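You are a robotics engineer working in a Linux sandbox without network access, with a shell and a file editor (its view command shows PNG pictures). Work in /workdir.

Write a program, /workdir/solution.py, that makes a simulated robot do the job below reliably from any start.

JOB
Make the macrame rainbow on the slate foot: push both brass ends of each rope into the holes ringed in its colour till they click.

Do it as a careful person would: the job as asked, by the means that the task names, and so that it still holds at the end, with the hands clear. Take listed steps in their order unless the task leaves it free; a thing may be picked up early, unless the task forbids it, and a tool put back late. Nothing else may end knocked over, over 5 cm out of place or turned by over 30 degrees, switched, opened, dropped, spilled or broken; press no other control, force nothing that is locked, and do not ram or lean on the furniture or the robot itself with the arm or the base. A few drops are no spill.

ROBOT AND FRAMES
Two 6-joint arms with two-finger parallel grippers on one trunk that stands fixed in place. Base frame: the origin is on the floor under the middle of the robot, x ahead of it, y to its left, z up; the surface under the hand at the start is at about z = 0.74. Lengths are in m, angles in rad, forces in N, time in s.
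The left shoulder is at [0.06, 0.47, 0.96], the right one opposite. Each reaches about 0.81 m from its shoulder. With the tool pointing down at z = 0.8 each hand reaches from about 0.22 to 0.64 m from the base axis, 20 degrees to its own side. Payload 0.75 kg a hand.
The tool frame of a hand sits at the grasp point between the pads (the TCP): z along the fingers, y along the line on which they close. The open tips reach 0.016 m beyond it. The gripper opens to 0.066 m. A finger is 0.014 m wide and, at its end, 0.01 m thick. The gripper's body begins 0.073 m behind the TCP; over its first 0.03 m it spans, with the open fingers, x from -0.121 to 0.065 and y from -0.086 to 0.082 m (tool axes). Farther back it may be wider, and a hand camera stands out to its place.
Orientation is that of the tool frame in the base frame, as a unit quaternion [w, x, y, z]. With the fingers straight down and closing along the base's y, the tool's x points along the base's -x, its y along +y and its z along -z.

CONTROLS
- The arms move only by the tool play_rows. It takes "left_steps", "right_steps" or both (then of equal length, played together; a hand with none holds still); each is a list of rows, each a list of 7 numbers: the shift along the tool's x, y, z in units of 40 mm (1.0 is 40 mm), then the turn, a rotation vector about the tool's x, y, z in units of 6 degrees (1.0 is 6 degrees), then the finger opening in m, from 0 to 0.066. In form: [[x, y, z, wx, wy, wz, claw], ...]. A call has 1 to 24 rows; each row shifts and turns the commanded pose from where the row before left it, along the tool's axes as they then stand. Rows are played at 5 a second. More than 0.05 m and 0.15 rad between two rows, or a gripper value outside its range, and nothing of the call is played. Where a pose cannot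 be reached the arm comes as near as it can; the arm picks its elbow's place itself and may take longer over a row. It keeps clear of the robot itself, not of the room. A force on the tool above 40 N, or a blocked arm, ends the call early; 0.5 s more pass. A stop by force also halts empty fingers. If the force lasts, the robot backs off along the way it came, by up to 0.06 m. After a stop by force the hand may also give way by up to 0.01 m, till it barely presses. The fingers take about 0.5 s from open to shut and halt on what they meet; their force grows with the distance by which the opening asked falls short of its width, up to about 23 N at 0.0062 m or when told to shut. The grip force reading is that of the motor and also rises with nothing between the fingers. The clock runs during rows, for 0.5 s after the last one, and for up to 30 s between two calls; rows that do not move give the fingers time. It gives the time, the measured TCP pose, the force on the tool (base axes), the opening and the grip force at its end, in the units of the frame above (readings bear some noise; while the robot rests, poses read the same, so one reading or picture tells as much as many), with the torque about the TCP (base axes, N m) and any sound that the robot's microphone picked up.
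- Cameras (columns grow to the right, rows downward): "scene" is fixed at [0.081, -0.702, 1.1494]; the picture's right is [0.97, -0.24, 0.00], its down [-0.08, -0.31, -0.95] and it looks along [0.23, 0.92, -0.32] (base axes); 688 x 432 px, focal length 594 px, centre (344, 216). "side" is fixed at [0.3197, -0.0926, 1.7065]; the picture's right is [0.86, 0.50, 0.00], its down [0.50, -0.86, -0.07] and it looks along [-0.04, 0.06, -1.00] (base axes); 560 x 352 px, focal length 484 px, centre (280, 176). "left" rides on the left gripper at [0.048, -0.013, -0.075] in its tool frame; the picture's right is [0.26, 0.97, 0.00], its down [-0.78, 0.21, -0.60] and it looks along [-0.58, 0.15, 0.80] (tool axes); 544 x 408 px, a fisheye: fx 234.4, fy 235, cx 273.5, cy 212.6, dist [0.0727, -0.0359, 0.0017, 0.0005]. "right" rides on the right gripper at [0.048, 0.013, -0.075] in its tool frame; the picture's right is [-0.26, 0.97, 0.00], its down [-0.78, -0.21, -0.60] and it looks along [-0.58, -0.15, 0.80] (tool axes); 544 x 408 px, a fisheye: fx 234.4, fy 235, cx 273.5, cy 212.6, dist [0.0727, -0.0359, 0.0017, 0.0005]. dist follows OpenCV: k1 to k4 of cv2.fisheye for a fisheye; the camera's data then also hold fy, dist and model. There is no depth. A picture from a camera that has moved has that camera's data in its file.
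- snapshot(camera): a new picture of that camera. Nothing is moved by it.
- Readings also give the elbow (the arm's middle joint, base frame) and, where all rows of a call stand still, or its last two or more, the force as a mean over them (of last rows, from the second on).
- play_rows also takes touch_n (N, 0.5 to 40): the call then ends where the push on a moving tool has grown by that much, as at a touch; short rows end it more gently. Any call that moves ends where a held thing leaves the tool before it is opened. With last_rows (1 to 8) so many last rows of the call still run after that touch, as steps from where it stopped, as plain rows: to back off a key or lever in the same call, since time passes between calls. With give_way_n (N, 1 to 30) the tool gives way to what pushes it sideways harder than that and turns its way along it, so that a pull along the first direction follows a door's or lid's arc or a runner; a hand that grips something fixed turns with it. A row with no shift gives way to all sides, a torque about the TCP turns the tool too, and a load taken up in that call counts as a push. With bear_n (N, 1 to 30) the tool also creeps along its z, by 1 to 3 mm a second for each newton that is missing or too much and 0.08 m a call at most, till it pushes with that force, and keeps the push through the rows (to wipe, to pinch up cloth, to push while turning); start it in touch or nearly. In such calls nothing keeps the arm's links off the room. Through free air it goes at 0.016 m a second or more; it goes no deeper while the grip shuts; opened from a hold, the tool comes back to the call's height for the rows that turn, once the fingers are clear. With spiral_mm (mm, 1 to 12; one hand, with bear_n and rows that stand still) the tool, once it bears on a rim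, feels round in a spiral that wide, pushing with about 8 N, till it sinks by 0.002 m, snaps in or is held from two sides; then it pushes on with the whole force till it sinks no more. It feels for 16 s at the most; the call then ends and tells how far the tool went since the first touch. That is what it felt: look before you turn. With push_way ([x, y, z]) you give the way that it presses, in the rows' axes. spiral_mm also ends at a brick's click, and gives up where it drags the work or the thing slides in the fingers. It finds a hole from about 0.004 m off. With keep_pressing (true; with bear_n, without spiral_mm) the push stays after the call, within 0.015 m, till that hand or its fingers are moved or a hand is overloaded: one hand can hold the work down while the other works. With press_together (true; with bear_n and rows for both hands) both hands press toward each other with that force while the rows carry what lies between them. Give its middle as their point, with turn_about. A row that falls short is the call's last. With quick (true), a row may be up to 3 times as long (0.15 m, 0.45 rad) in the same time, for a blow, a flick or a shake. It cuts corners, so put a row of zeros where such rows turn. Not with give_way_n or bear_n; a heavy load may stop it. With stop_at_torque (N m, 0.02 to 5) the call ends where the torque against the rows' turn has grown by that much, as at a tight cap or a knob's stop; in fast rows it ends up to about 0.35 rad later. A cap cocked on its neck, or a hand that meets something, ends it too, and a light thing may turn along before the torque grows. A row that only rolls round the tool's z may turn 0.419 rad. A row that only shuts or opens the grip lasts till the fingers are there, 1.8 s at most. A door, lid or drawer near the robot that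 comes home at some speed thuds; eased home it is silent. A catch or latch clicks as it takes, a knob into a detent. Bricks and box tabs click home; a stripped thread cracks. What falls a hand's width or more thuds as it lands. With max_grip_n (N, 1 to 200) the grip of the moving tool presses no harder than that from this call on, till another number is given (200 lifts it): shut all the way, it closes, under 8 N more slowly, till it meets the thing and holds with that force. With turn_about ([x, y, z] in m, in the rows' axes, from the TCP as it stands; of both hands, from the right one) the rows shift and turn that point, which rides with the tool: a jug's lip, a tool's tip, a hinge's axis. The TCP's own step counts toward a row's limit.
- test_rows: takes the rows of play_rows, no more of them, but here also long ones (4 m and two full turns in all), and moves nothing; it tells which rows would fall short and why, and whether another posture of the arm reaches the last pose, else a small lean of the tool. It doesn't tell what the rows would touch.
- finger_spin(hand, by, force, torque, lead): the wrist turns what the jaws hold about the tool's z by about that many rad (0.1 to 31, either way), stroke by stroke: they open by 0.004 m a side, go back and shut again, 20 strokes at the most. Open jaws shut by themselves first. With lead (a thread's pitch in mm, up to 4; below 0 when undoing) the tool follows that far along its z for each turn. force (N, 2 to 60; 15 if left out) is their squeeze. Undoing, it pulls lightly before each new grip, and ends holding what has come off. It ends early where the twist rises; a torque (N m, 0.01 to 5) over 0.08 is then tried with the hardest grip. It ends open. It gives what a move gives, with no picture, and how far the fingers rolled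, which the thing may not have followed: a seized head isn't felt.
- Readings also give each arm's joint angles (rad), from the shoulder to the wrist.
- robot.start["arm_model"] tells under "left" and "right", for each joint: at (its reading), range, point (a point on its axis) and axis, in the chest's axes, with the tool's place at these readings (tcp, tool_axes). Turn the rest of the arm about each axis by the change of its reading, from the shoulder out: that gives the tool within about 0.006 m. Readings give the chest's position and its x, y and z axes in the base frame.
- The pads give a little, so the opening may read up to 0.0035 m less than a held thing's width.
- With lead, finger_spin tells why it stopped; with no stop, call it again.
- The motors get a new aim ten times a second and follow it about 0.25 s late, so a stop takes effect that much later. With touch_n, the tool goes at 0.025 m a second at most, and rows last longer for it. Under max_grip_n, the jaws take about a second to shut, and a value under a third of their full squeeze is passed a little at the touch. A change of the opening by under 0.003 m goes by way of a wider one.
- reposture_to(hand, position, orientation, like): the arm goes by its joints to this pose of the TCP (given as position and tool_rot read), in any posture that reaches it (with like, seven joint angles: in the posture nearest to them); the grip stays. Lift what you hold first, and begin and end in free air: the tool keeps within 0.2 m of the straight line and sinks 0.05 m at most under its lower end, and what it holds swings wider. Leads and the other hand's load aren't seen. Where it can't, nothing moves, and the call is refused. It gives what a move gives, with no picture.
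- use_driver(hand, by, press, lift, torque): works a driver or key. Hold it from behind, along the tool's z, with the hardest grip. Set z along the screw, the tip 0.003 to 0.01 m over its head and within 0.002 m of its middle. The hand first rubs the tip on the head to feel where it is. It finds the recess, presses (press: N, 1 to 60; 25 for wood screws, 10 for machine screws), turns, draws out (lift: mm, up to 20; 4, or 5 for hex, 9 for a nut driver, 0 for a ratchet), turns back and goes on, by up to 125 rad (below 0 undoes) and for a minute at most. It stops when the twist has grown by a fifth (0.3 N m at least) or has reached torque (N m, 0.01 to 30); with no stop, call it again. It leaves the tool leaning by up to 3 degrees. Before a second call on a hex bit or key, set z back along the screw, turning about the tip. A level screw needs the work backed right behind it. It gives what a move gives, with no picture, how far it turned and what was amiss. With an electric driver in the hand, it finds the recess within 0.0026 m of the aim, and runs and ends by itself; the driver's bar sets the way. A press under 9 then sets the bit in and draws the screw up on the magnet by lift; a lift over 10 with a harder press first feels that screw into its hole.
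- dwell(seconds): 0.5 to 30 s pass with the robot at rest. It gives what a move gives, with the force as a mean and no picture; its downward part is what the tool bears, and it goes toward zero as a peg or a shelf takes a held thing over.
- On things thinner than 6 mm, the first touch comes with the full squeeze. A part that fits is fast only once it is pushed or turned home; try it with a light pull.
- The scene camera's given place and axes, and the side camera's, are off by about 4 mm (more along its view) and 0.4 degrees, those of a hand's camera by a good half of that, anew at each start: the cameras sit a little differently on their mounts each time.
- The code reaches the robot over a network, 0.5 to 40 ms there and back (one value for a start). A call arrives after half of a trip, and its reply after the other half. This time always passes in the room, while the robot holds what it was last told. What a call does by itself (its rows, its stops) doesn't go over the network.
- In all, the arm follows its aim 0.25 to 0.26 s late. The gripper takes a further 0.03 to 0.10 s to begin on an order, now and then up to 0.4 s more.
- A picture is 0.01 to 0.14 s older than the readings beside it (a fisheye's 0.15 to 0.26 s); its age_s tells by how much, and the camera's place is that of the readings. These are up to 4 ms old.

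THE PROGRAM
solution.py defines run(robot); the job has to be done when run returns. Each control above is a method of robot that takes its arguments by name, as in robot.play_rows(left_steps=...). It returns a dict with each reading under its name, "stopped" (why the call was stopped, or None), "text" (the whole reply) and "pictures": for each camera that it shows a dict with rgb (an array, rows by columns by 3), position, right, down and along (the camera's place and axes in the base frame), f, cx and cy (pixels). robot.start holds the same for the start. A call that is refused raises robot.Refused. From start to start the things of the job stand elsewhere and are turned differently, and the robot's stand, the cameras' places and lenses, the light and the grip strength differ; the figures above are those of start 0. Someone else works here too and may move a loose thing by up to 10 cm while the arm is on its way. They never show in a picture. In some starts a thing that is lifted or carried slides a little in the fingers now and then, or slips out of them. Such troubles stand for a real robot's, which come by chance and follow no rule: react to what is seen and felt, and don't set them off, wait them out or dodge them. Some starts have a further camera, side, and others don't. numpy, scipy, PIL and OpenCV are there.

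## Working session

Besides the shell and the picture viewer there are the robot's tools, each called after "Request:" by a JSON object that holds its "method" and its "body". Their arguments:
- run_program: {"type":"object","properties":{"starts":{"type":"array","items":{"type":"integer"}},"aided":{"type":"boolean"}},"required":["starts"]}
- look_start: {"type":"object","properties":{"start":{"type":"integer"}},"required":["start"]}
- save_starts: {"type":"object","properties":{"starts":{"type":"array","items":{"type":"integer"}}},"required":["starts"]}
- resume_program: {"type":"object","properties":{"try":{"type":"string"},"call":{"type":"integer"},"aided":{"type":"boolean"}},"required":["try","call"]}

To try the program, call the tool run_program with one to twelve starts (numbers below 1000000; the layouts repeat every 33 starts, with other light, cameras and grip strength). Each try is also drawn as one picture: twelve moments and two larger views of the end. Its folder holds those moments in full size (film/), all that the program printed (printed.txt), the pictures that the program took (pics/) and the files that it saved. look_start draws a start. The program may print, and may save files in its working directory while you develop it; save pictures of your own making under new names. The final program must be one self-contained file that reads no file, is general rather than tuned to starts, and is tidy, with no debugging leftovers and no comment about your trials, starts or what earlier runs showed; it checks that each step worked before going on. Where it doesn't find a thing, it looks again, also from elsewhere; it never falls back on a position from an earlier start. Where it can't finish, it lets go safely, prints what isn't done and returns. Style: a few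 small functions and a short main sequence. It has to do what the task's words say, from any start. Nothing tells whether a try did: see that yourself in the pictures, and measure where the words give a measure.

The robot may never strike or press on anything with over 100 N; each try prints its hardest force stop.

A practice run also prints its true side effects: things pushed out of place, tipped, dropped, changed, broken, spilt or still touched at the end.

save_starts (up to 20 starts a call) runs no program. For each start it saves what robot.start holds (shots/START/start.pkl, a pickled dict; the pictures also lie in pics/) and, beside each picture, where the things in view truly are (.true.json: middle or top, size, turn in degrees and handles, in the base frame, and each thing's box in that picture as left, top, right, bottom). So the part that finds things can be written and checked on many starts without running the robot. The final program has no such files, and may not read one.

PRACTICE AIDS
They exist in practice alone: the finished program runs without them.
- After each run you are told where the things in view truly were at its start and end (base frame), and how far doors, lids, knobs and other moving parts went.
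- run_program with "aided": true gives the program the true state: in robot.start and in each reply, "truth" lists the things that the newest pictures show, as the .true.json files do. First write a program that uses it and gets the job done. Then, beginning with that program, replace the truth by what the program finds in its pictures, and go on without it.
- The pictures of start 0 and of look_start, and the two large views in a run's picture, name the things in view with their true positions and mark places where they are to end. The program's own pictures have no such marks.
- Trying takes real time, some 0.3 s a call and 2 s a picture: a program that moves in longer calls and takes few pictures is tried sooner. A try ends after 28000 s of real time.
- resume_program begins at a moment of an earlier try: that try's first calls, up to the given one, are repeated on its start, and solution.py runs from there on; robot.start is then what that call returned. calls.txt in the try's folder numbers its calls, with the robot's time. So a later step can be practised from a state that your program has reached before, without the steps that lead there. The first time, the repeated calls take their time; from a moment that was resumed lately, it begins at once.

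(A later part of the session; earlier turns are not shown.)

```bash
cd /workdir; cat src/p3.py
```

```text
# ---------------------------------------------------------------- keeping clear

def box_points(low, high):
    return grid(*(np.linspace(a, b, int((b - a) / 0.016) + 2) for a, b in zip(low, high)))


# The gripper's rail, camera, bracket and wrist motor, in the tool frame.
HAND_BODY = np.vstack([box_points(*box) for box in (
    ((-0.038, -0.08, -0.108), (0.028, 0.08, -0.073)), ((0.042, 0.002, -0.1), (0.065, 0.024, -0.08)),
    ((-0.121, -0.025, -0.135), (-0.06, 0.025, -0.09)), ((-0.04, -0.04, -0.23), (0.04, 0.04, -0.13)))])
# The card leans back on a stand. Its frame lies in the centre of the printed arches, with x level and backwards.
CARD_SLOPE, CARD_NORMAL = np.array([0.483, 0, 0.876]), np.array([-0.876, 0, 0.483])
CARD_BULK, CARD_HALF = np.array([0.0235, 0, 0.0205]), np.array([0.049, 0.1, 0.0635])
SIGHT_LINE = unit(np.array([-0.12, -0.12, 1]))


def box_distance(points, half):
    beyond = abs(points) - half
    return np.linalg.norm(np.maximum(beyond, 0), axis=1) + np.minimum(beyond.max(1), 0)


def hand_points(opening):
    return np.vstack([finger_points(opening, -1), finger_points(opening, 1), HAND_BODY])


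def find_card(views):
    """The pose of the card, found by its print of three arches over a dark bar; or None."""
    angles = np.linspace(0, np.pi, 9)[:, None]
    arch = np.cos(angles) * Y + np.sin(angles) * CARD_SLOPE
    marks = {"red": 0.0615 * arch, "yellow": 0.0427 * arch, "blue": 0.024 * arch, "white": 0.052 * arch,
             "slate": 0.08 * np.cos(angles) * Y - 0.0335 * CARD_SLOPE}
    places = grid(np.arange(0.2, 0.68, 0.003), np.arange(-0.45, 0.45, 0.003), [TABLE + 0.043])
    places = places[sum(view.shows("white", places) * view.shows("slate", places + marks["slate"][4])
                        for view in views) > 0.3]
    best = (0.3, None)
    for yaw in np.radians(np.arange(-60, 61, 4)) if len(places) else ():
        axes = turn(Z * yaw)
        match = sum(np.mean([view.shows(material, places[:, None] + points @ axes.T).mean(1)
                             for material, points in marks.items()], 0) ** 2 for view in views)
        if match.max() > best[0]:
            best = (match.max(), pose(places[match.argmax()], axes))
    return best[1]


def find_ropes(views):
    """The places over the table that most views show as rope or brass, by colour; brass counts as yellow."""
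    def solid_ones(cells):
        votes = np.zeros((len(cells), 4), np.float32)
        for view in views:
            pixels = view.pixels(cells)
            votes += np.column_stack([sample(view.like[material], pixels) for material in (*HOLE_OFFSET, "anything")])
            keep = votes[:, 3] - votes[:, :3].sum(1) < 1.5
            cells, votes = cells[keep], votes[keep]
        return np.c_[cells, votes[:, :3].argmax(1)][votes[:, :3].sum(1) > np.maximum(0.72 * votes[:, 3], 1.5)]

    heights = TABLE + np.arange(0.006, 0.17, 0.005)
    solid = in_parts(solid_ones, grid(np.arange(0.14, 0.66, 0.004), np.arange(-0.5, 0.22, 0.004), heights), 30000)
    return {colour: flattened(solid[solid[:, 3] == k, :3]) for k, colour in enumerate(HOLE_OFFSET)}


def flattened(cells):
    """Views from above make a lying rope look tall; drop the places just over it."""
    height = cells[:, 2] - TABLE
    lying = cKDTree(np.vstack([cells[height < 0.008, :2], np.zeros(2)]))
    return cells[(height < 0.013) | (height > 0.06) | (lying.query(cells[:, :2])[0] > 0.013)]


def lies_across(views, colour, other, cells):
    """Whether another rope shows in the gaps of the rope that lies in these places."""
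    xs, ys = (np.arange(low - 0.06, high + 0.06, 0.002) for low, high in zip(cells.min(0)[:2], cells.max(0)[:2]))
    plane = grid(xs, ys, [TABLE + 0.009]).reshape(len(xs), len(ys), 3)
    disc, areas = cv2.getStructuringElement(cv2.MORPH_ELLIPSE, (15, 15)), []
    for view in views:
        bridged = cv2.erode(cv2.morphologyEx(view.shows(colour, plane), cv2.MORPH_CLOSE, disc), np.ones((2, 2)))
        areas.append(np.sum((bridged > 0.5) & (view.shows(other, plane) > 0.5)))
    return np.median(areas) > 12


def follow_rope(plug, ends, cells):
    """The likeliest of many paths along a lying rope, from this plug to the other end if that was seen."""
    rope, turns = cKDTree(np.vstack([cells, [plug.centre] * 5])[:, :2]), np.linspace(-0.9, 0.9, 13)
    paths, ways, costs = plug.centre[None, None, :2], np.arctan2(-plug.axis[1:2], -plug.axis[:1]), np.zeros(1)
    for _ in np.arange(0.02, ROPE_LENGTH[plug.colour], 0.01):
        ways, paths = (ways[:, None] + turns).ravel(), np.repeat(paths, len(turns), 0)
        places = paths[:, -1] + 0.01 * np.c_[np.cos(ways), np.sin(ways)]
        costs = (costs[:, None] + turns ** 2).ravel() + np.minimum(rope.query(places, 5)[0].mean(1) / 0.005, 2.5) ** 2
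        order = np.argsort(costs)
        distinct = np.unique(np.c_[places / 0.004, ways / 0.25][order].round(), axis=0, return_index=True)[1]
        keep = order[np.sort(distinct)[:300]]
        paths, ways, costs = np.concatenate([paths, places[:, None]], 1)[keep], ways[keep], costs[keep]
    for end in ends:
        if np.linalg.norm(end.centre - plug.centre) > 0.001:
            costs += np.minimum(np.linalg.norm(paths[:, -1] - end.centre[:2], axis=1) / 0.01, 3) ** 2
    return paths[costs.argmin()]


def gaps_within(path):
    """The distances between each point of a path and those well behind it."""
    return np.linalg.norm(path[:, None] - path, axis=2) + np.tri(len(path), k=7)


def bends_left(path, cells):
    """Whether a lying rope bends to the left along this path.

    Where its bend is hidden, the path runs back on itself; then the side on which the rest lies decides.
    """
    steps = np.diff(path, axis=0) @ (1, 1j)
    if np.mean(gaps_within(path).min(1) < 0.008) < 0.16:
        return np.angle(steps[1:] / steps[:-1]).sum() > 0
    gaps, nearest = cKDTree(path[:2 * len(path) // 5]).query(cells[:, :2])
    leftward = ((cells[:, :2] - path[nearest]) @ (1, 1j) / steps[nearest]).imag
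    return np.sign(leftward[(gaps > 0.012) & (gaps < 0.12)]).sum() > 0


def crosses_on_top(views, colour, path):
    """Whether a rope's first leg lies over its second. At a crossing the shading runs along the upper one."""
    gaps = gaps_within(path)
    legs = list(np.unravel_index(gaps.argmin(), gaps.shape))
    ways = np.c_[unit(np.gradient(path, axis=0)[legs]), [0, 0]]
    if gaps.min() > 0.007 or abs(np.cross(*ways)[2]) < 0.4:
        return False
    patch = np.r_[path[legs].mean(0), TABLE + 0.02] + grid(*[np.linspace(-0.007, 0.007, 8)] * 2, [0])
    roughness = np.zeros(2)
    for view in views[-3:]:  # the closest ones
        brightness = channels(view.picture)[0]
        ahead, behind = (sample(brightness, view.pixels(patch + step * ways[:, None])) for step in (0.002, -0.002))
        roughness += abs(ahead - behind) @ view.shows(colour, patch)
    return roughness[0] < 0.75 * roughness[1]


class Room:
    """What the hand has to keep clear of: table, platform, foot, card and the plugs already seated.

    `unsure` is the hole, if any, where a plug may have been left short of its click, `regrips` counts the fresh
    holds taken there, and `unclicked` holds the holes given up on. `tried` holds the tool poses of the grasps
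    tried since the last plug went home.
    """

    def __init__(self, calibration):
        self.calibration, self.card, self.unsure, self.tried = calibration, None, None, []
        self.seated, self.unclicked, self.regrips = {colour: set() for colour in HOLE_OFFSET}, set(), 0

    def mark_seated(self, colour, side, clicked=True):
        self.seated[colour].add(side)
        self.unclicked = self.unclicked - {(colour, side)} if clicked else self.unclicked | {(colour, side)}
        self.unsure, self.tried = None, []

    def hole(self, colour, side):
        return to_world(self.calibration.foot(), side * HOLE_OFFSET[colour] * Y)

    def distances(self, points):
        """Distances of points from the table and from each of the other things."""
        on_foot = to_local(self.calibration.foot(), points)
        gaps = [points[:, 2] - TABLE, box_distance(on_foot + FOOT_HALF[2] * Z, FOOT_HALF),
                box_distance(points - PLATFORM, PLATFORM_HALF)]
        if self.card is not None:
            on_card = to_local(self.card, points)
            gaps.append(np.maximum(box_distance(on_card - CARD_BULK, CARD_HALF), on_card @ CARD_NORMAL) - 0.008)
        for colour, sides in self.seated.items():
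            for side in sides:
                x, y, z = (on_foot - side * HOLE_OFFSET[colour] * Y).T
                gaps.append(np.hypot(np.hypot(x, y), np.maximum(z - 0.035, 0)) - FERRULE_RADIUS)
        return np.array(gaps)

    def gaps(self, points):
        """Distances of points from the table, and from the nearest other thing."""
        distances = self.distances(points)
        return distances[0], distances[1:].min(0)

    def on_open_table(self, cells, height):
        return cells[(cells[:, 2] < TABLE + height) & (self.gaps(cells)[1] > 0.005)]

    def lying_part(self, cells):
        """The largest connected part of a rope's places that lies on the open table, if there is one."""
        cells = self.on_open_table(cells, 0.024)
        if len(cells) < 20:
            return cells[:0]
        tree = cKDTree(cells)
        labels = connected_components(tree.sparse_distance_matrix(tree, 0.009, output_type="coo_matrix"))[1]
        return cells[labels == np.bincount(labels).argmax()]

    def clearance(self, tools, opening):
        points = hand_points(opening)
        return min(np.min(self.gaps(to_world(tool, points))) for tool in tools)

    def from_arches(self, points, ends=1):
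        """How far points stay out of the space that the arches take up, once so many ends are seated."""
        if sum(map(len, self.seated.values())) + bool(self.unsure) < ends:
            return 1
        return box_distance(to_local(self.calibration.foot(), points), np.array([0.02, 0.1, 0.14])).min()

    def leeway(self, tool, opening, give=0):
        """The hand's distances from each thing and from the arches, which may give so far."""
        points = to_world(tool, hand_points(opening))
        return np.r_[self.distances(points).min(1), self.from_arches(points) + give]

    def repetition(self, tool):
        """How much a grasp resembles those already tried, about 1 for each that is the same."""
        return sum(np.exp(-np.sum((twist_between(tool, tried) / np.repeat([0.015, 0.5], 3)) ** 2))
                   for tried in self.tried)


# ---------------------------------------------------------------- the arm

class Trouble(Exception):
    """A step did not work; the hand lets go and the plug is tried afresh."""


def quaternion(tool):
    return np.roll(Rotation.from_matrix(tool[:3, :3]).as_quat(), 1).tolist()


def shifted(tool, shift):
    return pose(tool[:3, 3] + shift, tool[:3, :3])


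def rows_between(start, end, opening, step=0.02):
    """Rows for play_rows that lead straight from one commanded pose to another."""
    shift, rotation = np.split(twist_between(start, end), 2)
    count = int(max(np.linalg.norm(shift) / step, np.linalg.norm(rotation) / 0.1)) + 1
    return [[*(shift @ turn(rotation * k / count) / count / 0.04), *(np.degrees(rotation) / count / 6), opening]
            for k in range(count)]


def strides(start, end, longest):
    return np.linspace(start, end, int(np.abs(end - start).max() / longest) + 2)[1:]


def joint_stops(start, end, longest=1.2):
    """Strides between two postures. None ends with the wrist straight, where the posture would be ambiguous."""
    stops = strides(start, end, longest)
    stops[:, 4] = np.copysign(np.maximum(abs(stops[:, 4]), 0.12), stops[:, 4])
    return stops


def park_left_hand(robot):
    w, *xyz = robot.start["left_tool_rot"]
    start = pose(robot.start["left_position"], Rotation.from_quat([*xyz, w]).as_matrix())
    rows = rows_between(start, pose((0.3, 0.45, 1.1), start[:3, :3]), WIDE_OPEN, 0.035)
    robot.play_rows(left_steps=np.array(rows).tolist())


class Arm:
    """The right arm. Poses are true ones; commands and readings pass through the calibration.

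    Each joint trails its command by its sag, and by its friction in the way it last moved.
    """
    FRICTION = np.array([4, 11, 7.5, 3, 3, 4.5]) / 1000
    NEAR_ENOUGH = np.array([0.7, 0.8, 1, 2, 2, 4]) / 1000

    def __init__(self, robot):
        self.robot, self.opening, self.clicked = robot, WIDE_OPEN, False
        self.read(robot.start)
        picture = robot.start["pictures"]["right"]
        axes = Rotation.from_matrix(np.column_stack([picture[way] for way in ("right", "down", "along")]))
        self.calibration = Calibration(np.linalg.solve(forward(self.q), pose(picture["position"], axes.as_matrix())))
        self.room, self.gains = Room(self.calibration), colour_gains(picture, self.calibration.mount)
        self.command, self.sag, self.strain, self.friction = self.q, np.zeros(6), np.zeros(6), self.FRICTION

    def read(self, reply):
        """Take in a reply. The position is read more finely than the joints, so it refines them."""
        q = np.delete(reply["right_joint angles"], 2)
        jacobian = slopes(lambda at: forward(at)[:3, 3], q)
        self.q = q + np.linalg.pinv(jacobian) @ (reply["right_position"] - forward(q)[:3, 3])
        self.width = reply["right_opening"]
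        self.clicked |= "snap" in str(reply.get("heard"))
        return reply

    @property
    def tool(self):
        return self.calibration.hand(self.q)

    @property
    def wrist(self):
        return 1 if self.q[4] > 0 else -1

    def joints(self, tool):
        q = self.calibration.joints_for(tool, self.wrist)
        if q is None:
            raise Trouble("out of reach")
        return q

    def look(self):
        picture = self.robot.snapshot(camera="right")["pictures"]["right"]
        picture = {**picture, "rgb": cv2.transform(np.ascontiguousarray(picture["rgb"]), np.diag(self.gains))}
        self.calibration.moved_to(self.q)
        view = View(picture, self.tool, self.calibration.seat(), max(self.width, 0))
        if self.width > WIDE_OPEN - 0.001 and not self.calibration.seat_known():
            self.calibration.sight_fingers(view)
        self.calibration.track_foot(view)
        return view

    def aim(self, q):
        self.strain = np.clip(self.strain + (q - self.command) / self.friction, -1, 1)
        self.command = q

    def play(self, stops=(), still=2, step=0.02, **options):
        """Lead the command straight through these joint angles, then rest."""
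        rows = []
        for q in stops:
            rows += rows_between(forward(self.command), forward(q), self.opening, step)
            self.aim(q)
        rows += [[0, 0, 0, 0, 0, 0, self.opening]] * still
        for first in range(0, len(rows), 24):
            reply = self.robot.play_rows(right_steps=np.array(rows[first:first + 24], float).tolist(), **options)
            if self.read(reply)["stopped"] or "out of reach" in reply["text"]:
                self.relax()
                raise Trouble("the arm fell short: " + (reply["stopped"] or "out of reach"))

    def set_joints(self, q):
        tool = forward(q)
        reply = self.robot.reposture_to(hand="right", position=tool[:3, 3].tolist(), orientation=quaternion(tool),
                                        like=np.insert(q, 2, 0).tolist())
        self.aim(q)
        return self.read(reply)

    def relax(self):
        """Put the command where the arm is, which takes all load off the hand."""
        self.set_joints(self.q + self.sag)
        self.strain = np.zeros(6)

    def follow(self, path):
        """Pass through these joint angles in free air; by rows where a move by the joints is refused."""
        for goal in path:
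            goal = goal + self.sag + np.sign(goal - self.q) * self.friction
            for q in joint_stops(self.command, goal):
                try:
                    stopped = self.set_joints(q)["stopped"]
                except self.robot.Refused:
                    stopped = self.play(strides(self.command, q, 0.07), step=0.04)
                if stopped or np.abs(self.q - q).max() > 0.3:
                    self.relax()
                    raise Trouble("the arm fell short: " + (stopped or "it took another posture"))
        self.play(still=1)
        self.sag = self.command - self.q - self.strain * self.friction

    def grip(self, opening):
        self.opening = opening
        self.play(still=3)

    def glide(self, tool, step=0.02):
        """Move straight to a pose. Joints that turn back are first led across their friction."""
        miss = self.joints(tool) - self.q
        moving = abs(miss) > self.NEAR_ENOUGH
        taut = self.command + moving * (np.sign(miss) - self.strain) * self.friction
        self.play([taut, taut + moving * miss], step=step)

    def settle(self, tool, tolerance=0.0006):
        """Close in on a pose in free air, learning the friction from the joints that turn back."""
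        for attempt in range(7):
            before = self.strain
            self.glide(tool, 0.008)
            if attempt:
                short = (self.joints(tool) - self.q) * (self.strain - before) / 2
                self.friction = np.clip(self.friction + 0.3 * short, 0.5 * self.FRICTION, 1.7 * self.FRICTION)
            if np.linalg.norm(self.tool[:3, 3] - tool[:3, 3]) < tolerance:
                return

    def route(self, tool, wrist, least_height=0):
        """The postures on the way to a pose: direct if the way is clear, else up, over and down; or None."""
        goal = self.calibration.joints_for(tool, wrist) if wrist else None
        if goal is None:
            return None
        for room, give in ((0.027, 0), (0.012, 0), (0.012, 0.02), (0.006, 0.02)):
            for inward, height in grid([0, 0.06, 0.12], np.maximum([0, 0.95, 1.0, 1.06], least_height)):
                up, over = self.raised(self.q, height, inward), self.raised(goal, height, max(inward - 0.06, 0))
                stops = [self.q, up, over, goal]
                if all(q is not None for q in stops) and self.path_is_clear(stops, room, give):
                    return [q for q, after in zip(stops[1:], stops[2:])
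                            if min(np.abs(q - after).max(), np.abs(q - self.q).max()) > 0.02] + [goal]
        return None

    def swing(self, tool, wrist, least_height=0):
        route = self.route(tool, wrist, least_height)
        if route is None:
            raise Trouble("no clear way for the hand")
        self.follow(route)

    def raised(self, q, height, inward=0):
        """This posture lifted to a height, drawn towards the shoulder and tilted as far as reach needs; or None."""
        tool = self.calibration.hand(q)
        lift, way = max(height - tool[2, 3], 0) * Z, unit((SHOULDER - tool[:3, 3]) * (1, 1, 0))
        for distance in np.arange(inward, 0.2, 0.02):
            goal = shifted(tool, lift + distance * way)
            lifted = self.calibration.joints_for(goal, np.sign(q[4]))
            if lifted is None or not within_limits(lifted) or np.abs(lifted - q).max() > 1.5:
                lifted = self.calibration.bring(q, np.zeros(3), goal[:3, 3])
            if lifted is not None:
                return lifted
        return None

    def rise(self, height):
        q = self.raised(self.q, height)
        if q is None:
            raise Trouble("out of reach")
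        self.follow([q])

    def path_is_clear(self, stops, room, give):
        for first, second in zip(stops, stops[1:]):
            way = [first, *joint_stops(first, second)]
            way = np.vstack([first, *(strides(*pair, 0.06) for pair in zip(way, way[1:]))])
            gaps = np.array([self.room.leeway(self.calibration.hand(q), self.width, give) for q in way])
            if np.any(gaps < np.minimum(gaps[[0, -1]].min(0), room) - 0.002):
                return False
        return True

    def choose_wrist(self, tools, wrists=(1, -1)):
        """The wrist's bend that reaches all these poses well, preferably the present one; or None."""
        options = []
        for wrist in wrists:
            path = [self.calibration.joints_for(tool, wrist) for tool in tools]
            reached = all(q is not None and abs(q[4]) > 0.25 and within_limits(q) for q in path)
            if reached and np.ptp(path, axis=0).max() < 1.2:
                options.append((np.abs(path[0] - self.q).max() + 1.5 * (wrist != self.wrist) - 0.5 * wrist, wrist))
        return min(options)[1] if options else None

    def view_of(self, target, heading, tilt, distance):
        """Look at a place, leaning towards the shoulder as far as reach needs; None if the hand cannot get there."""
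        for lean, back in grid(np.arange(0, 0.8, 0.1), [0, 0.05]):
            axes = turn(lean * unit(np.cross(target - SHOULDER, Z))) @ leaning(np.radians(heading), np.radians(tilt))
            tool = pose(target - axes @ (self.calibration.mount[:3, 3] + (distance + back) * SIGHT_LINE), axes)
            wrist = self.choose_wrist([tool])
            if self.room.leeway(tool, self.opening).min() > 0.03 and (route := self.route(tool, wrist)):
                self.follow(route)
                return self.look()
        return None

    def views_of(self, target, sights):
        views = [self.view_of(np.asarray(target), *sight) for sight in sights]
        return [view for view in views if view]
```

```bash
cd /workdir; cat dev/presslog.py; echo ------; cat dev/dbg.py; echo ------; cat tools/cross3.py; echo -----; cat tools/ed.py; grep -n "ROPE_LENGTH" src/*.py
```

```text
PL=[]; RNG=np.random.default_rng()
def bear_logged(arm,held,start,tag,rows,force,lean=None,give=1):
    outward=np.cross(held.axis,Y)
    drift = (to_local(start, to_world(arm.tool, held.centre)) - held.centre) @ outward
    if lean is None: lean=np.clip(0.2 + drift / 0.006, -0.2, 0.6)
    way = unit(held.axis - lean * outward)
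    r=arm.read(arm.robot.r.play_rows(right_steps=np.array(rows,float).tolist(), bear_n=force, push_way=way.tolist(),turn_about=(held.tip()-0.006*held.axis*(tag!='p')).tolist(),**(dict(give_way_n=give) if give else {})))
    arm.robot.n+=1
    note(arm,held,start,'%s%d l%.2f'%(tag,force,lean),r)
    return r["stopped"] or arm.clicked or arm.width < 0.0125
def note(arm,held,start,tag,r):
    s=arm.robot.r.snapshot(camera='right'); arm.robot.n+=1; T=s['truth']; p=to_world(arm.tool,held.centre); out=np.cross(held.axis,Y)
    P=sorted([t for t in T if 'brass' in t['name']],key=lambda t:np.linalg.norm(t['centre']-p))[0]; F=[t for t in T if 'slate' in t['name']]
    d=to_local(start,p)-held.centre; rot=np.degrees(twist_between(start,arm.tool)[3:])
    cam=dict(s['pictures']['right']); cam['rgb']=cv2.imencode('.png',cv2.transform(np.ascontiguousarray(cam['rgb']),np.diag(arm.gains)))[1]
    PL.append(dict(tag=tag,cam=cam,q=arm.q,x=arm.calibration.x.copy(),cov=arm.calibration.cov.copy(),mount=arm.calibration.mount,held=(held.centre,held.axis),truth=T,r={k:v for k,v in r.items() if k.startswith('right')},width=arm.width,command=arm.command))
    print('   PRESS %s z%d t%d foot%s d%.1f/%.1f/%.1f r%.1f/%.1f F%s T%s%s'%(tag,round(P['centre'][2]*1000),P['tilt'],F and (F[0]['centre'][:2],F[0]['yaw'],F[0]['tilt']),1000*d@out,1000*d[1],1000*d@held.axis,rot[1],rot@out,np.round(r['right_ft_force']).astype(int).tolist(),r['right_ft_torque'],' SNAP' if 'snap' in str(r.get('heard')) else ''))
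    pickle.dump(PL,open('press.pkl','wb'))
def press(arm,held):
    start=arm.tool; out=np.cross(held.axis,Y); still=[[0]*7]*4
    mode='N' if traceback.extract_stack()[-3].name=='press_again' or G.get('again')==arm.room.unsure else RNG.choice(['A','B','B'])
    G['again']=arm.room.unsure
    if mode=='B':
        a=RNG.integers(4)*np.pi/2; v=4*(np.cos(a)*Y+np.sin(a)*out); mode+='%d'%round(np.degrees(a))
        arm.read(arm.robot.play_rows(right_steps=[[0,0,0,*(v/3/6).tolist(),0]]*3+[[0]*7]*2,turn_about=(held.tip()-0.003*held.axis).tolist())); start=arm.tool
    note(arm,held,start,'start '+mode+('R' if traceback.extract_stack()[-3].name=='press_again' else ''),G['last'])
    if mode=='A':
        for force in (4,8): bear_logged(arm,held,start,'p',still,force)
        if not arm.clicked: leave_standing(arm)
    def go():
        for force in (4,8,12,15,18,21):
            if bear_logged(arm,held,start,'p',still,force): return
        at=np.zeros(3)
        for radius in (2,4):
            for k in range(4):
                to=radius*(np.cos(k*np.pi/2)*Y+np.sin(k*np.pi/2)*out)
                rows=[[0,0,0,*((to-at)/3/6),0]]*3+[[0]*7]; at=to
                if bear_logged(arm,held,start,'rock%d.%d:'%(radius,k),rows,21): return
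        if bear_logged(arm,held,start,'back',[[0,0,0,*(-at/3/6),0]]*3+[[0]*7],21): return
    go()
    if arm.clicked: bear_logged(arm,held,start,'after',still,15)
    arm.calibration.doubt_foot(0.002)
    say('press',arm.clicked,'depth %.1f'%(1000*pin_depth(arm,held)))
_read2=Arm.read
def read2(s,r): G['last']=r; return _read2(s,r)
Arm.read=read2
------


# ======== debugging (never in the final program)
import pickle,time,traceback,sys
np.set_printoptions(precision=4,suppress=True,linewidth=200)
LOG=[]; G={'stop':None}; OUT=open('trace.txt','w')
_print=print
def print(*a,**k): _print(*a,file=OUT); OUT.flush()
class Done(BaseException): pass
class Spy:
    def __init__(s,robot): s.r=robot; s.start=robot.start; s.Refused=robot.Refused; s.t=0; s.n=0; s.truth=robot.start.get('truth')
    def __getattr__(s,k):
        f=getattr(s.r,k)
        def g(**kw):
            try: r=f(**kw)
            except s.Refused as e: print('   [%d] REFUSED'%s.n,k,e); raise
            s.n+=1; s.t=r.get('time_s',s.t)
            if k=='snapshot': s.truth=r.get('truth')
            ex={a:b for a,b in r.items() if b and not a.startswith(('left','right_','chest','right j','text','head','time','truth','pict','stops so'))}
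            if 'bear_n' in kw: print('   [%d] bear F %s z %.4f'%(s.n,r['right_ft_force'],r['right_position'][2]))
            if ex: print('   [%d %.1f %s]'%(s.n,s.t,k),str(ex)[:200])
            return r
        return g
def say(*a): r=G['robot']; print('[%d %.0fs v%d]'%(r.n,r.t,len(LOG)-1),*a)
_read=Arm.read
def read(s,r): s.force=np.array(r['right_ft_force']); return _read(s,r)
Arm.read=read
_sight=Calibration.sight_foot
def sight(s,v): v.rings=_sight(s,v); return v.rings
Calibration.sight_foot=sight
_look=Arm.look
def look(s):
    G['arm']=s; before=s.calibration.x[18:].copy()
    v=_look(s); c=s.calibration
    v.truth=s.robot.truth; v.index=len(LOG)
    cam=dict(v.picture); cam['rgb']=cv2.imencode('.png',cam['rgb'])[1]
    LOG.append(dict(cam=cam,pose=v.pose,seat=c.seat(),op=s.width,foot=c.foot(),card=s.room.card,truth=s.robot.truth,q=s.q,tool=s.tool,rings=getattr(v,'rings',0),call=s.robot.n,t=s.robot.t,x=c.x.copy(),seated={k:set(x) for k,x in s.room.seated.items()},fn=[f.name for f in traceback.extract_stack()[-5:-1]]))
    if before[0] and np.linalg.norm(before[:2]-c.x[18:20])>0.012: say('FOOT MOVED',before,c.x[18:])
    for t in v.truth or []:
        if 'slate' in t['name']: G['foot']=t
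    return v
Arm.look=look
def trace(name,after):
    f=globals()[name]
    def g(*a,**k):
        t=time.time(); r=f(*a,**k); m=after(r,*a)
        if m is not None: say(name,m,'(%.1fs)'%(time.time()-t))
        G['n']=G.get('n',0)+(name=='recover')
        if G['n']>=G.get('max',3) or G['stop'] and G['stop'](name): raise Done
        return r
    globals()[name]=g
def onfoot(p): return to_local(G['arm'].calibration.foot(),p)
def mm(p): return (np.asarray(p)*1000).round(1)
def _hold(r,arm,held,*a):
    LOG[-1].update(held=(r.centre,r.axis),guess=(held.centre,held.axis))
    tip=onfoot(to_world(arm.tool,r.tip()))
    return 'c %s ang %.1f yaw %.1f fit %.2f tip %s rings %s F %s w %.4f'%(mm(r.centre),np.degrees(np.arctan2(r.axis[0],r.axis[2])),np.degrees(r.axis[1]),r.score,mm(tip),LOG[-1]['rings'],arm.force.round(0),arm.width)
trace('check_hold',_hold)
def _ends(r,room,views,colour):
    LOG[-1]['survey']=[v.index for v in views]
    return colour+' '+' '.join('%.2f@%s%s'%(p.score,mm(p.centre).round(),p.axis.round(1)) for p in r)
trace('loose_ends',_ends)
def _g(g): return 'cost %.2f at %s (foot %s) ax %s z %s op %.3f'%(g.cost,mm(g.plug.centre).round(),mm(onfoot(g.plug.centre)).round(),g.plug.axis.round(2),g.tool[:3,2].round(2),g.opening)+' y%.1f'%(1000*g.plug.seen_from(g.tool).centre[1])
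trace('plan_grasp',lambda r,*a:'none' if r is None else _g(r)+' wrist %d'%r.wrist)
trace('plan_drag',lambda r,*a:'none' if r is None else _g(r[0])+' wrist %d shift %s n%d'%(r[0].wrist,mm(r[1][-1][:3,3]-r[0].tool[:3,3]),len(r[1])))
trace('plan_rehang',lambda r,*a:'none' if r is None else _g(r[0])+' wrist %d shift %s'%(r[0].wrist,mm(r[1][-1][:3,3]-r[0].tool[:3,3])))
trace('sidestep',lambda r,v,p,s:'%.1f score %.2f'%(1000*r@s,score_plug([v],p)))
trace('rope_in_the_way',lambda r,*a:r)
trace('withdraw',lambda r,arm,held:'depth %.1f'%(1000*pin_depth(arm,r)))
trace('press_again',lambda r,*a:'OK')
trace('bends_left',lambda r,*a:str(r))
trace('crosses_on_top',lambda r,*a:r or None)
trace('drag_clear',lambda r,*a:'done')
trace('pick_up',lambda r,arm,*a:'held %s ang %.0f fit %.2f w %.4f'%(mm(r.centre),np.degrees(np.arctan2(r.axis[0],r.axis[2])),r.score,arm.width))
trace('survey_foot',lambda r,arm:'foot %s card %s'%(arm.calibration.x[18:],None if arm.room.card is None else arm.room.card[:2,[3,0]].T.round(2).tolist()))
trace('carry_first',lambda r,arm,held,side:'heading %.0f side %d'%(np.degrees(r-arm.calibration.x[-1]),side))
trace('carry_second',lambda r,arm,*a:'heading %.0f'%(np.degrees(r-arm.calibration.x[-1])))
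trace('push_home',lambda r,*a:'OK')
trace('recover',lambda r,arm:'opening %.3f'%arm.width)
trace('inspect',lambda r,arm:arm.room.seated)
trace('press',lambda r,arm,held:'%s depth %.1f'%(arm.clicked,1000*pin_depth(arm,held)))
trace('resists_pull',lambda r,arm:None if r else 'NOT HELD')
trace('enter_hole',lambda r,arm,h,s,hd,p:'probe %.1f depth %.1f tip %s'%(p*1000,1000*pin_depth(arm,r),mm(onfoot(to_world(arm.tool,r.tip())))))
def mtrace(name):
    f=getattr(Arm,name)
    def g(s,tool,*a,**k):
        r=f(s,tool,*a,**k); d=twist_between(tool,s.tool)
        if traceback.extract_stack()[-2].name!='settle': say('    ',name,'miss',mm(s.tool[:3,3]-tool[:3,3]),np.degrees(d[3:]).round(1),'F',s.force.round(0))
        return r
    setattr(Arm,name,g)
mtrace('glide'); mtrace('settle')
trace('refine_plug',lambda r,views,p,*a:'moved %s score %.2f close %.2f'%(mm(r.centre-p.centre),r.score,score_plug(views[-1:],r)) if traceback.extract_stack()[-3].name=='pick_up' else None)
_clear=Arm.path_is_clear
def clear(s,stops,room,give):
    r=_clear(s,stops,room,give)
    if r and room<0.02: say('tight route',room,give)
    return r
Arm.path_is_clear=clear
_run=run
def run(robot):
    G['robot']=Spy(robot)
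    try: _run(G['robot'])
    except Done: pass
    except Exception: traceback.print_exc(file=OUT)
    finally:
        pickle.dump(LOG,open('log.pkl','wb')); print('RSS',__import__('resource').getrusage(0).ru_maxrss//1024); print('SEATED',G['arm'].room.seated); _print('SEATED',G['arm'].room.seated); OUT.close()
------
exec(open('/workdir/tools/common.py').read())
import re
from multiprocessing import Pool
def one(run):
    try: L=load(run)
    except Exception: return []
    o=[]; seen=set()
    for line in open(f'/workdir/runs/{run}/trace.txt'):
        m=re.search(r'v(\d+)\] loose_ends (\w+) (.*)',line)
        if m: last=m
        if 'plan_grasp' not in line: continue
        k,colour=int(last[1]),last[2]; l=L[k]
        if l['seated'][colour] or k in seen: continue
        seen.add(k)
        P=[Plug(np.array(a.split(),float)/1000,np.array(b.split(),float),colour) for a,b in re.findall(r'@\[(.*?)\]\[(.*?)\]',last[3])]
        if len(P)<2: continue
        views=[mkview(L[i]) for i in l['survey']]; cells=find_ropes(views)[colour]
        old=[follow_rope(p,[],cells) for p in P]; new=[follow_rope(p,P,cells) for p in P]
        f=lambda paths:' '.join(('L' if bends_left(p,cells) else 'R')+('t' if crosses_on_top(views,colour,p) else '') for p in paths)
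        a,b=f(old),f(new); im=None
        if a!=b or 't' in b or b[0]==b.split()[1][0]:
            c=np.mean([p.centre-0.08*p.axis for p in P],0); t=np.arange(0.13,-0.13,-0.001)
            G=np.r_[c[:2],TABLE+0.009]+t[:,None,None]*X+t[None,:,None]*Y
            V=views[min(4,len(views)-1)]; im=cv2.remap(V.picture['rgb'][...,::-1].copy(),V.pixels(G).astype(np.float32),None,1)
            g=lambda p:(int((c[1]+0.13-p[1])/0.001),int((c[0]+0.13-p[0])/0.001))
            for path,col in zip(new,((0,255,0),(255,255,255))):
                cv2.circle(im,g(path[0]),4,col,-1)
                for x in path: cv2.circle(im,g(x),1,col,-1)
        o.append((im,'%s:%d %s > %s'%(run[1:3]+run[8:].replace('t','_'),k,a,b),[np.linalg.norm(p[-1]-q.centre[:2]) for p,q in zip(new,P[::-1])],colour))
    return o
if __name__=='__main__':
    R=sum(Pool(2).map(one,sys.argv[1:],1),[]); print(len(R))
    for c in HOLE_OFFSET: print(c,np.percentile([r[2] for r in R if r[3]==c],[10,50,90,97]))
    A=[r for r in R if r[0] is not None]; print(len(A)); mont([r[0] for r in A],'/workdir/view/a.png',7,260,[r[1] for r in A])
-----
def edit(f,*pairs):
    s=open('/workdir/'+f).read()
    for a,b in pairs:
        assert s.count(a)==1,(f,a,s.count(a))
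        s=s.replace(a,b)
    open('/workdir/'+f,'w').write(s)
def between(f,a,b,new):
    s=open('/workdir/'+f).read(); i=s.index(a); j=s.index(b,i+1) if b else len(s)
    open('/workdir/'+f,'w').write(s[:i]+new+s[j:])
src/p1.py:21:ROPE_LENGTH = {"red": 0.37, "yellow": 0.3, "blue": 0.19}
src/p3.py:85:    for _ in np.arange(0.02, ROPE_LENGTH[plug.colour], 0.01):
```

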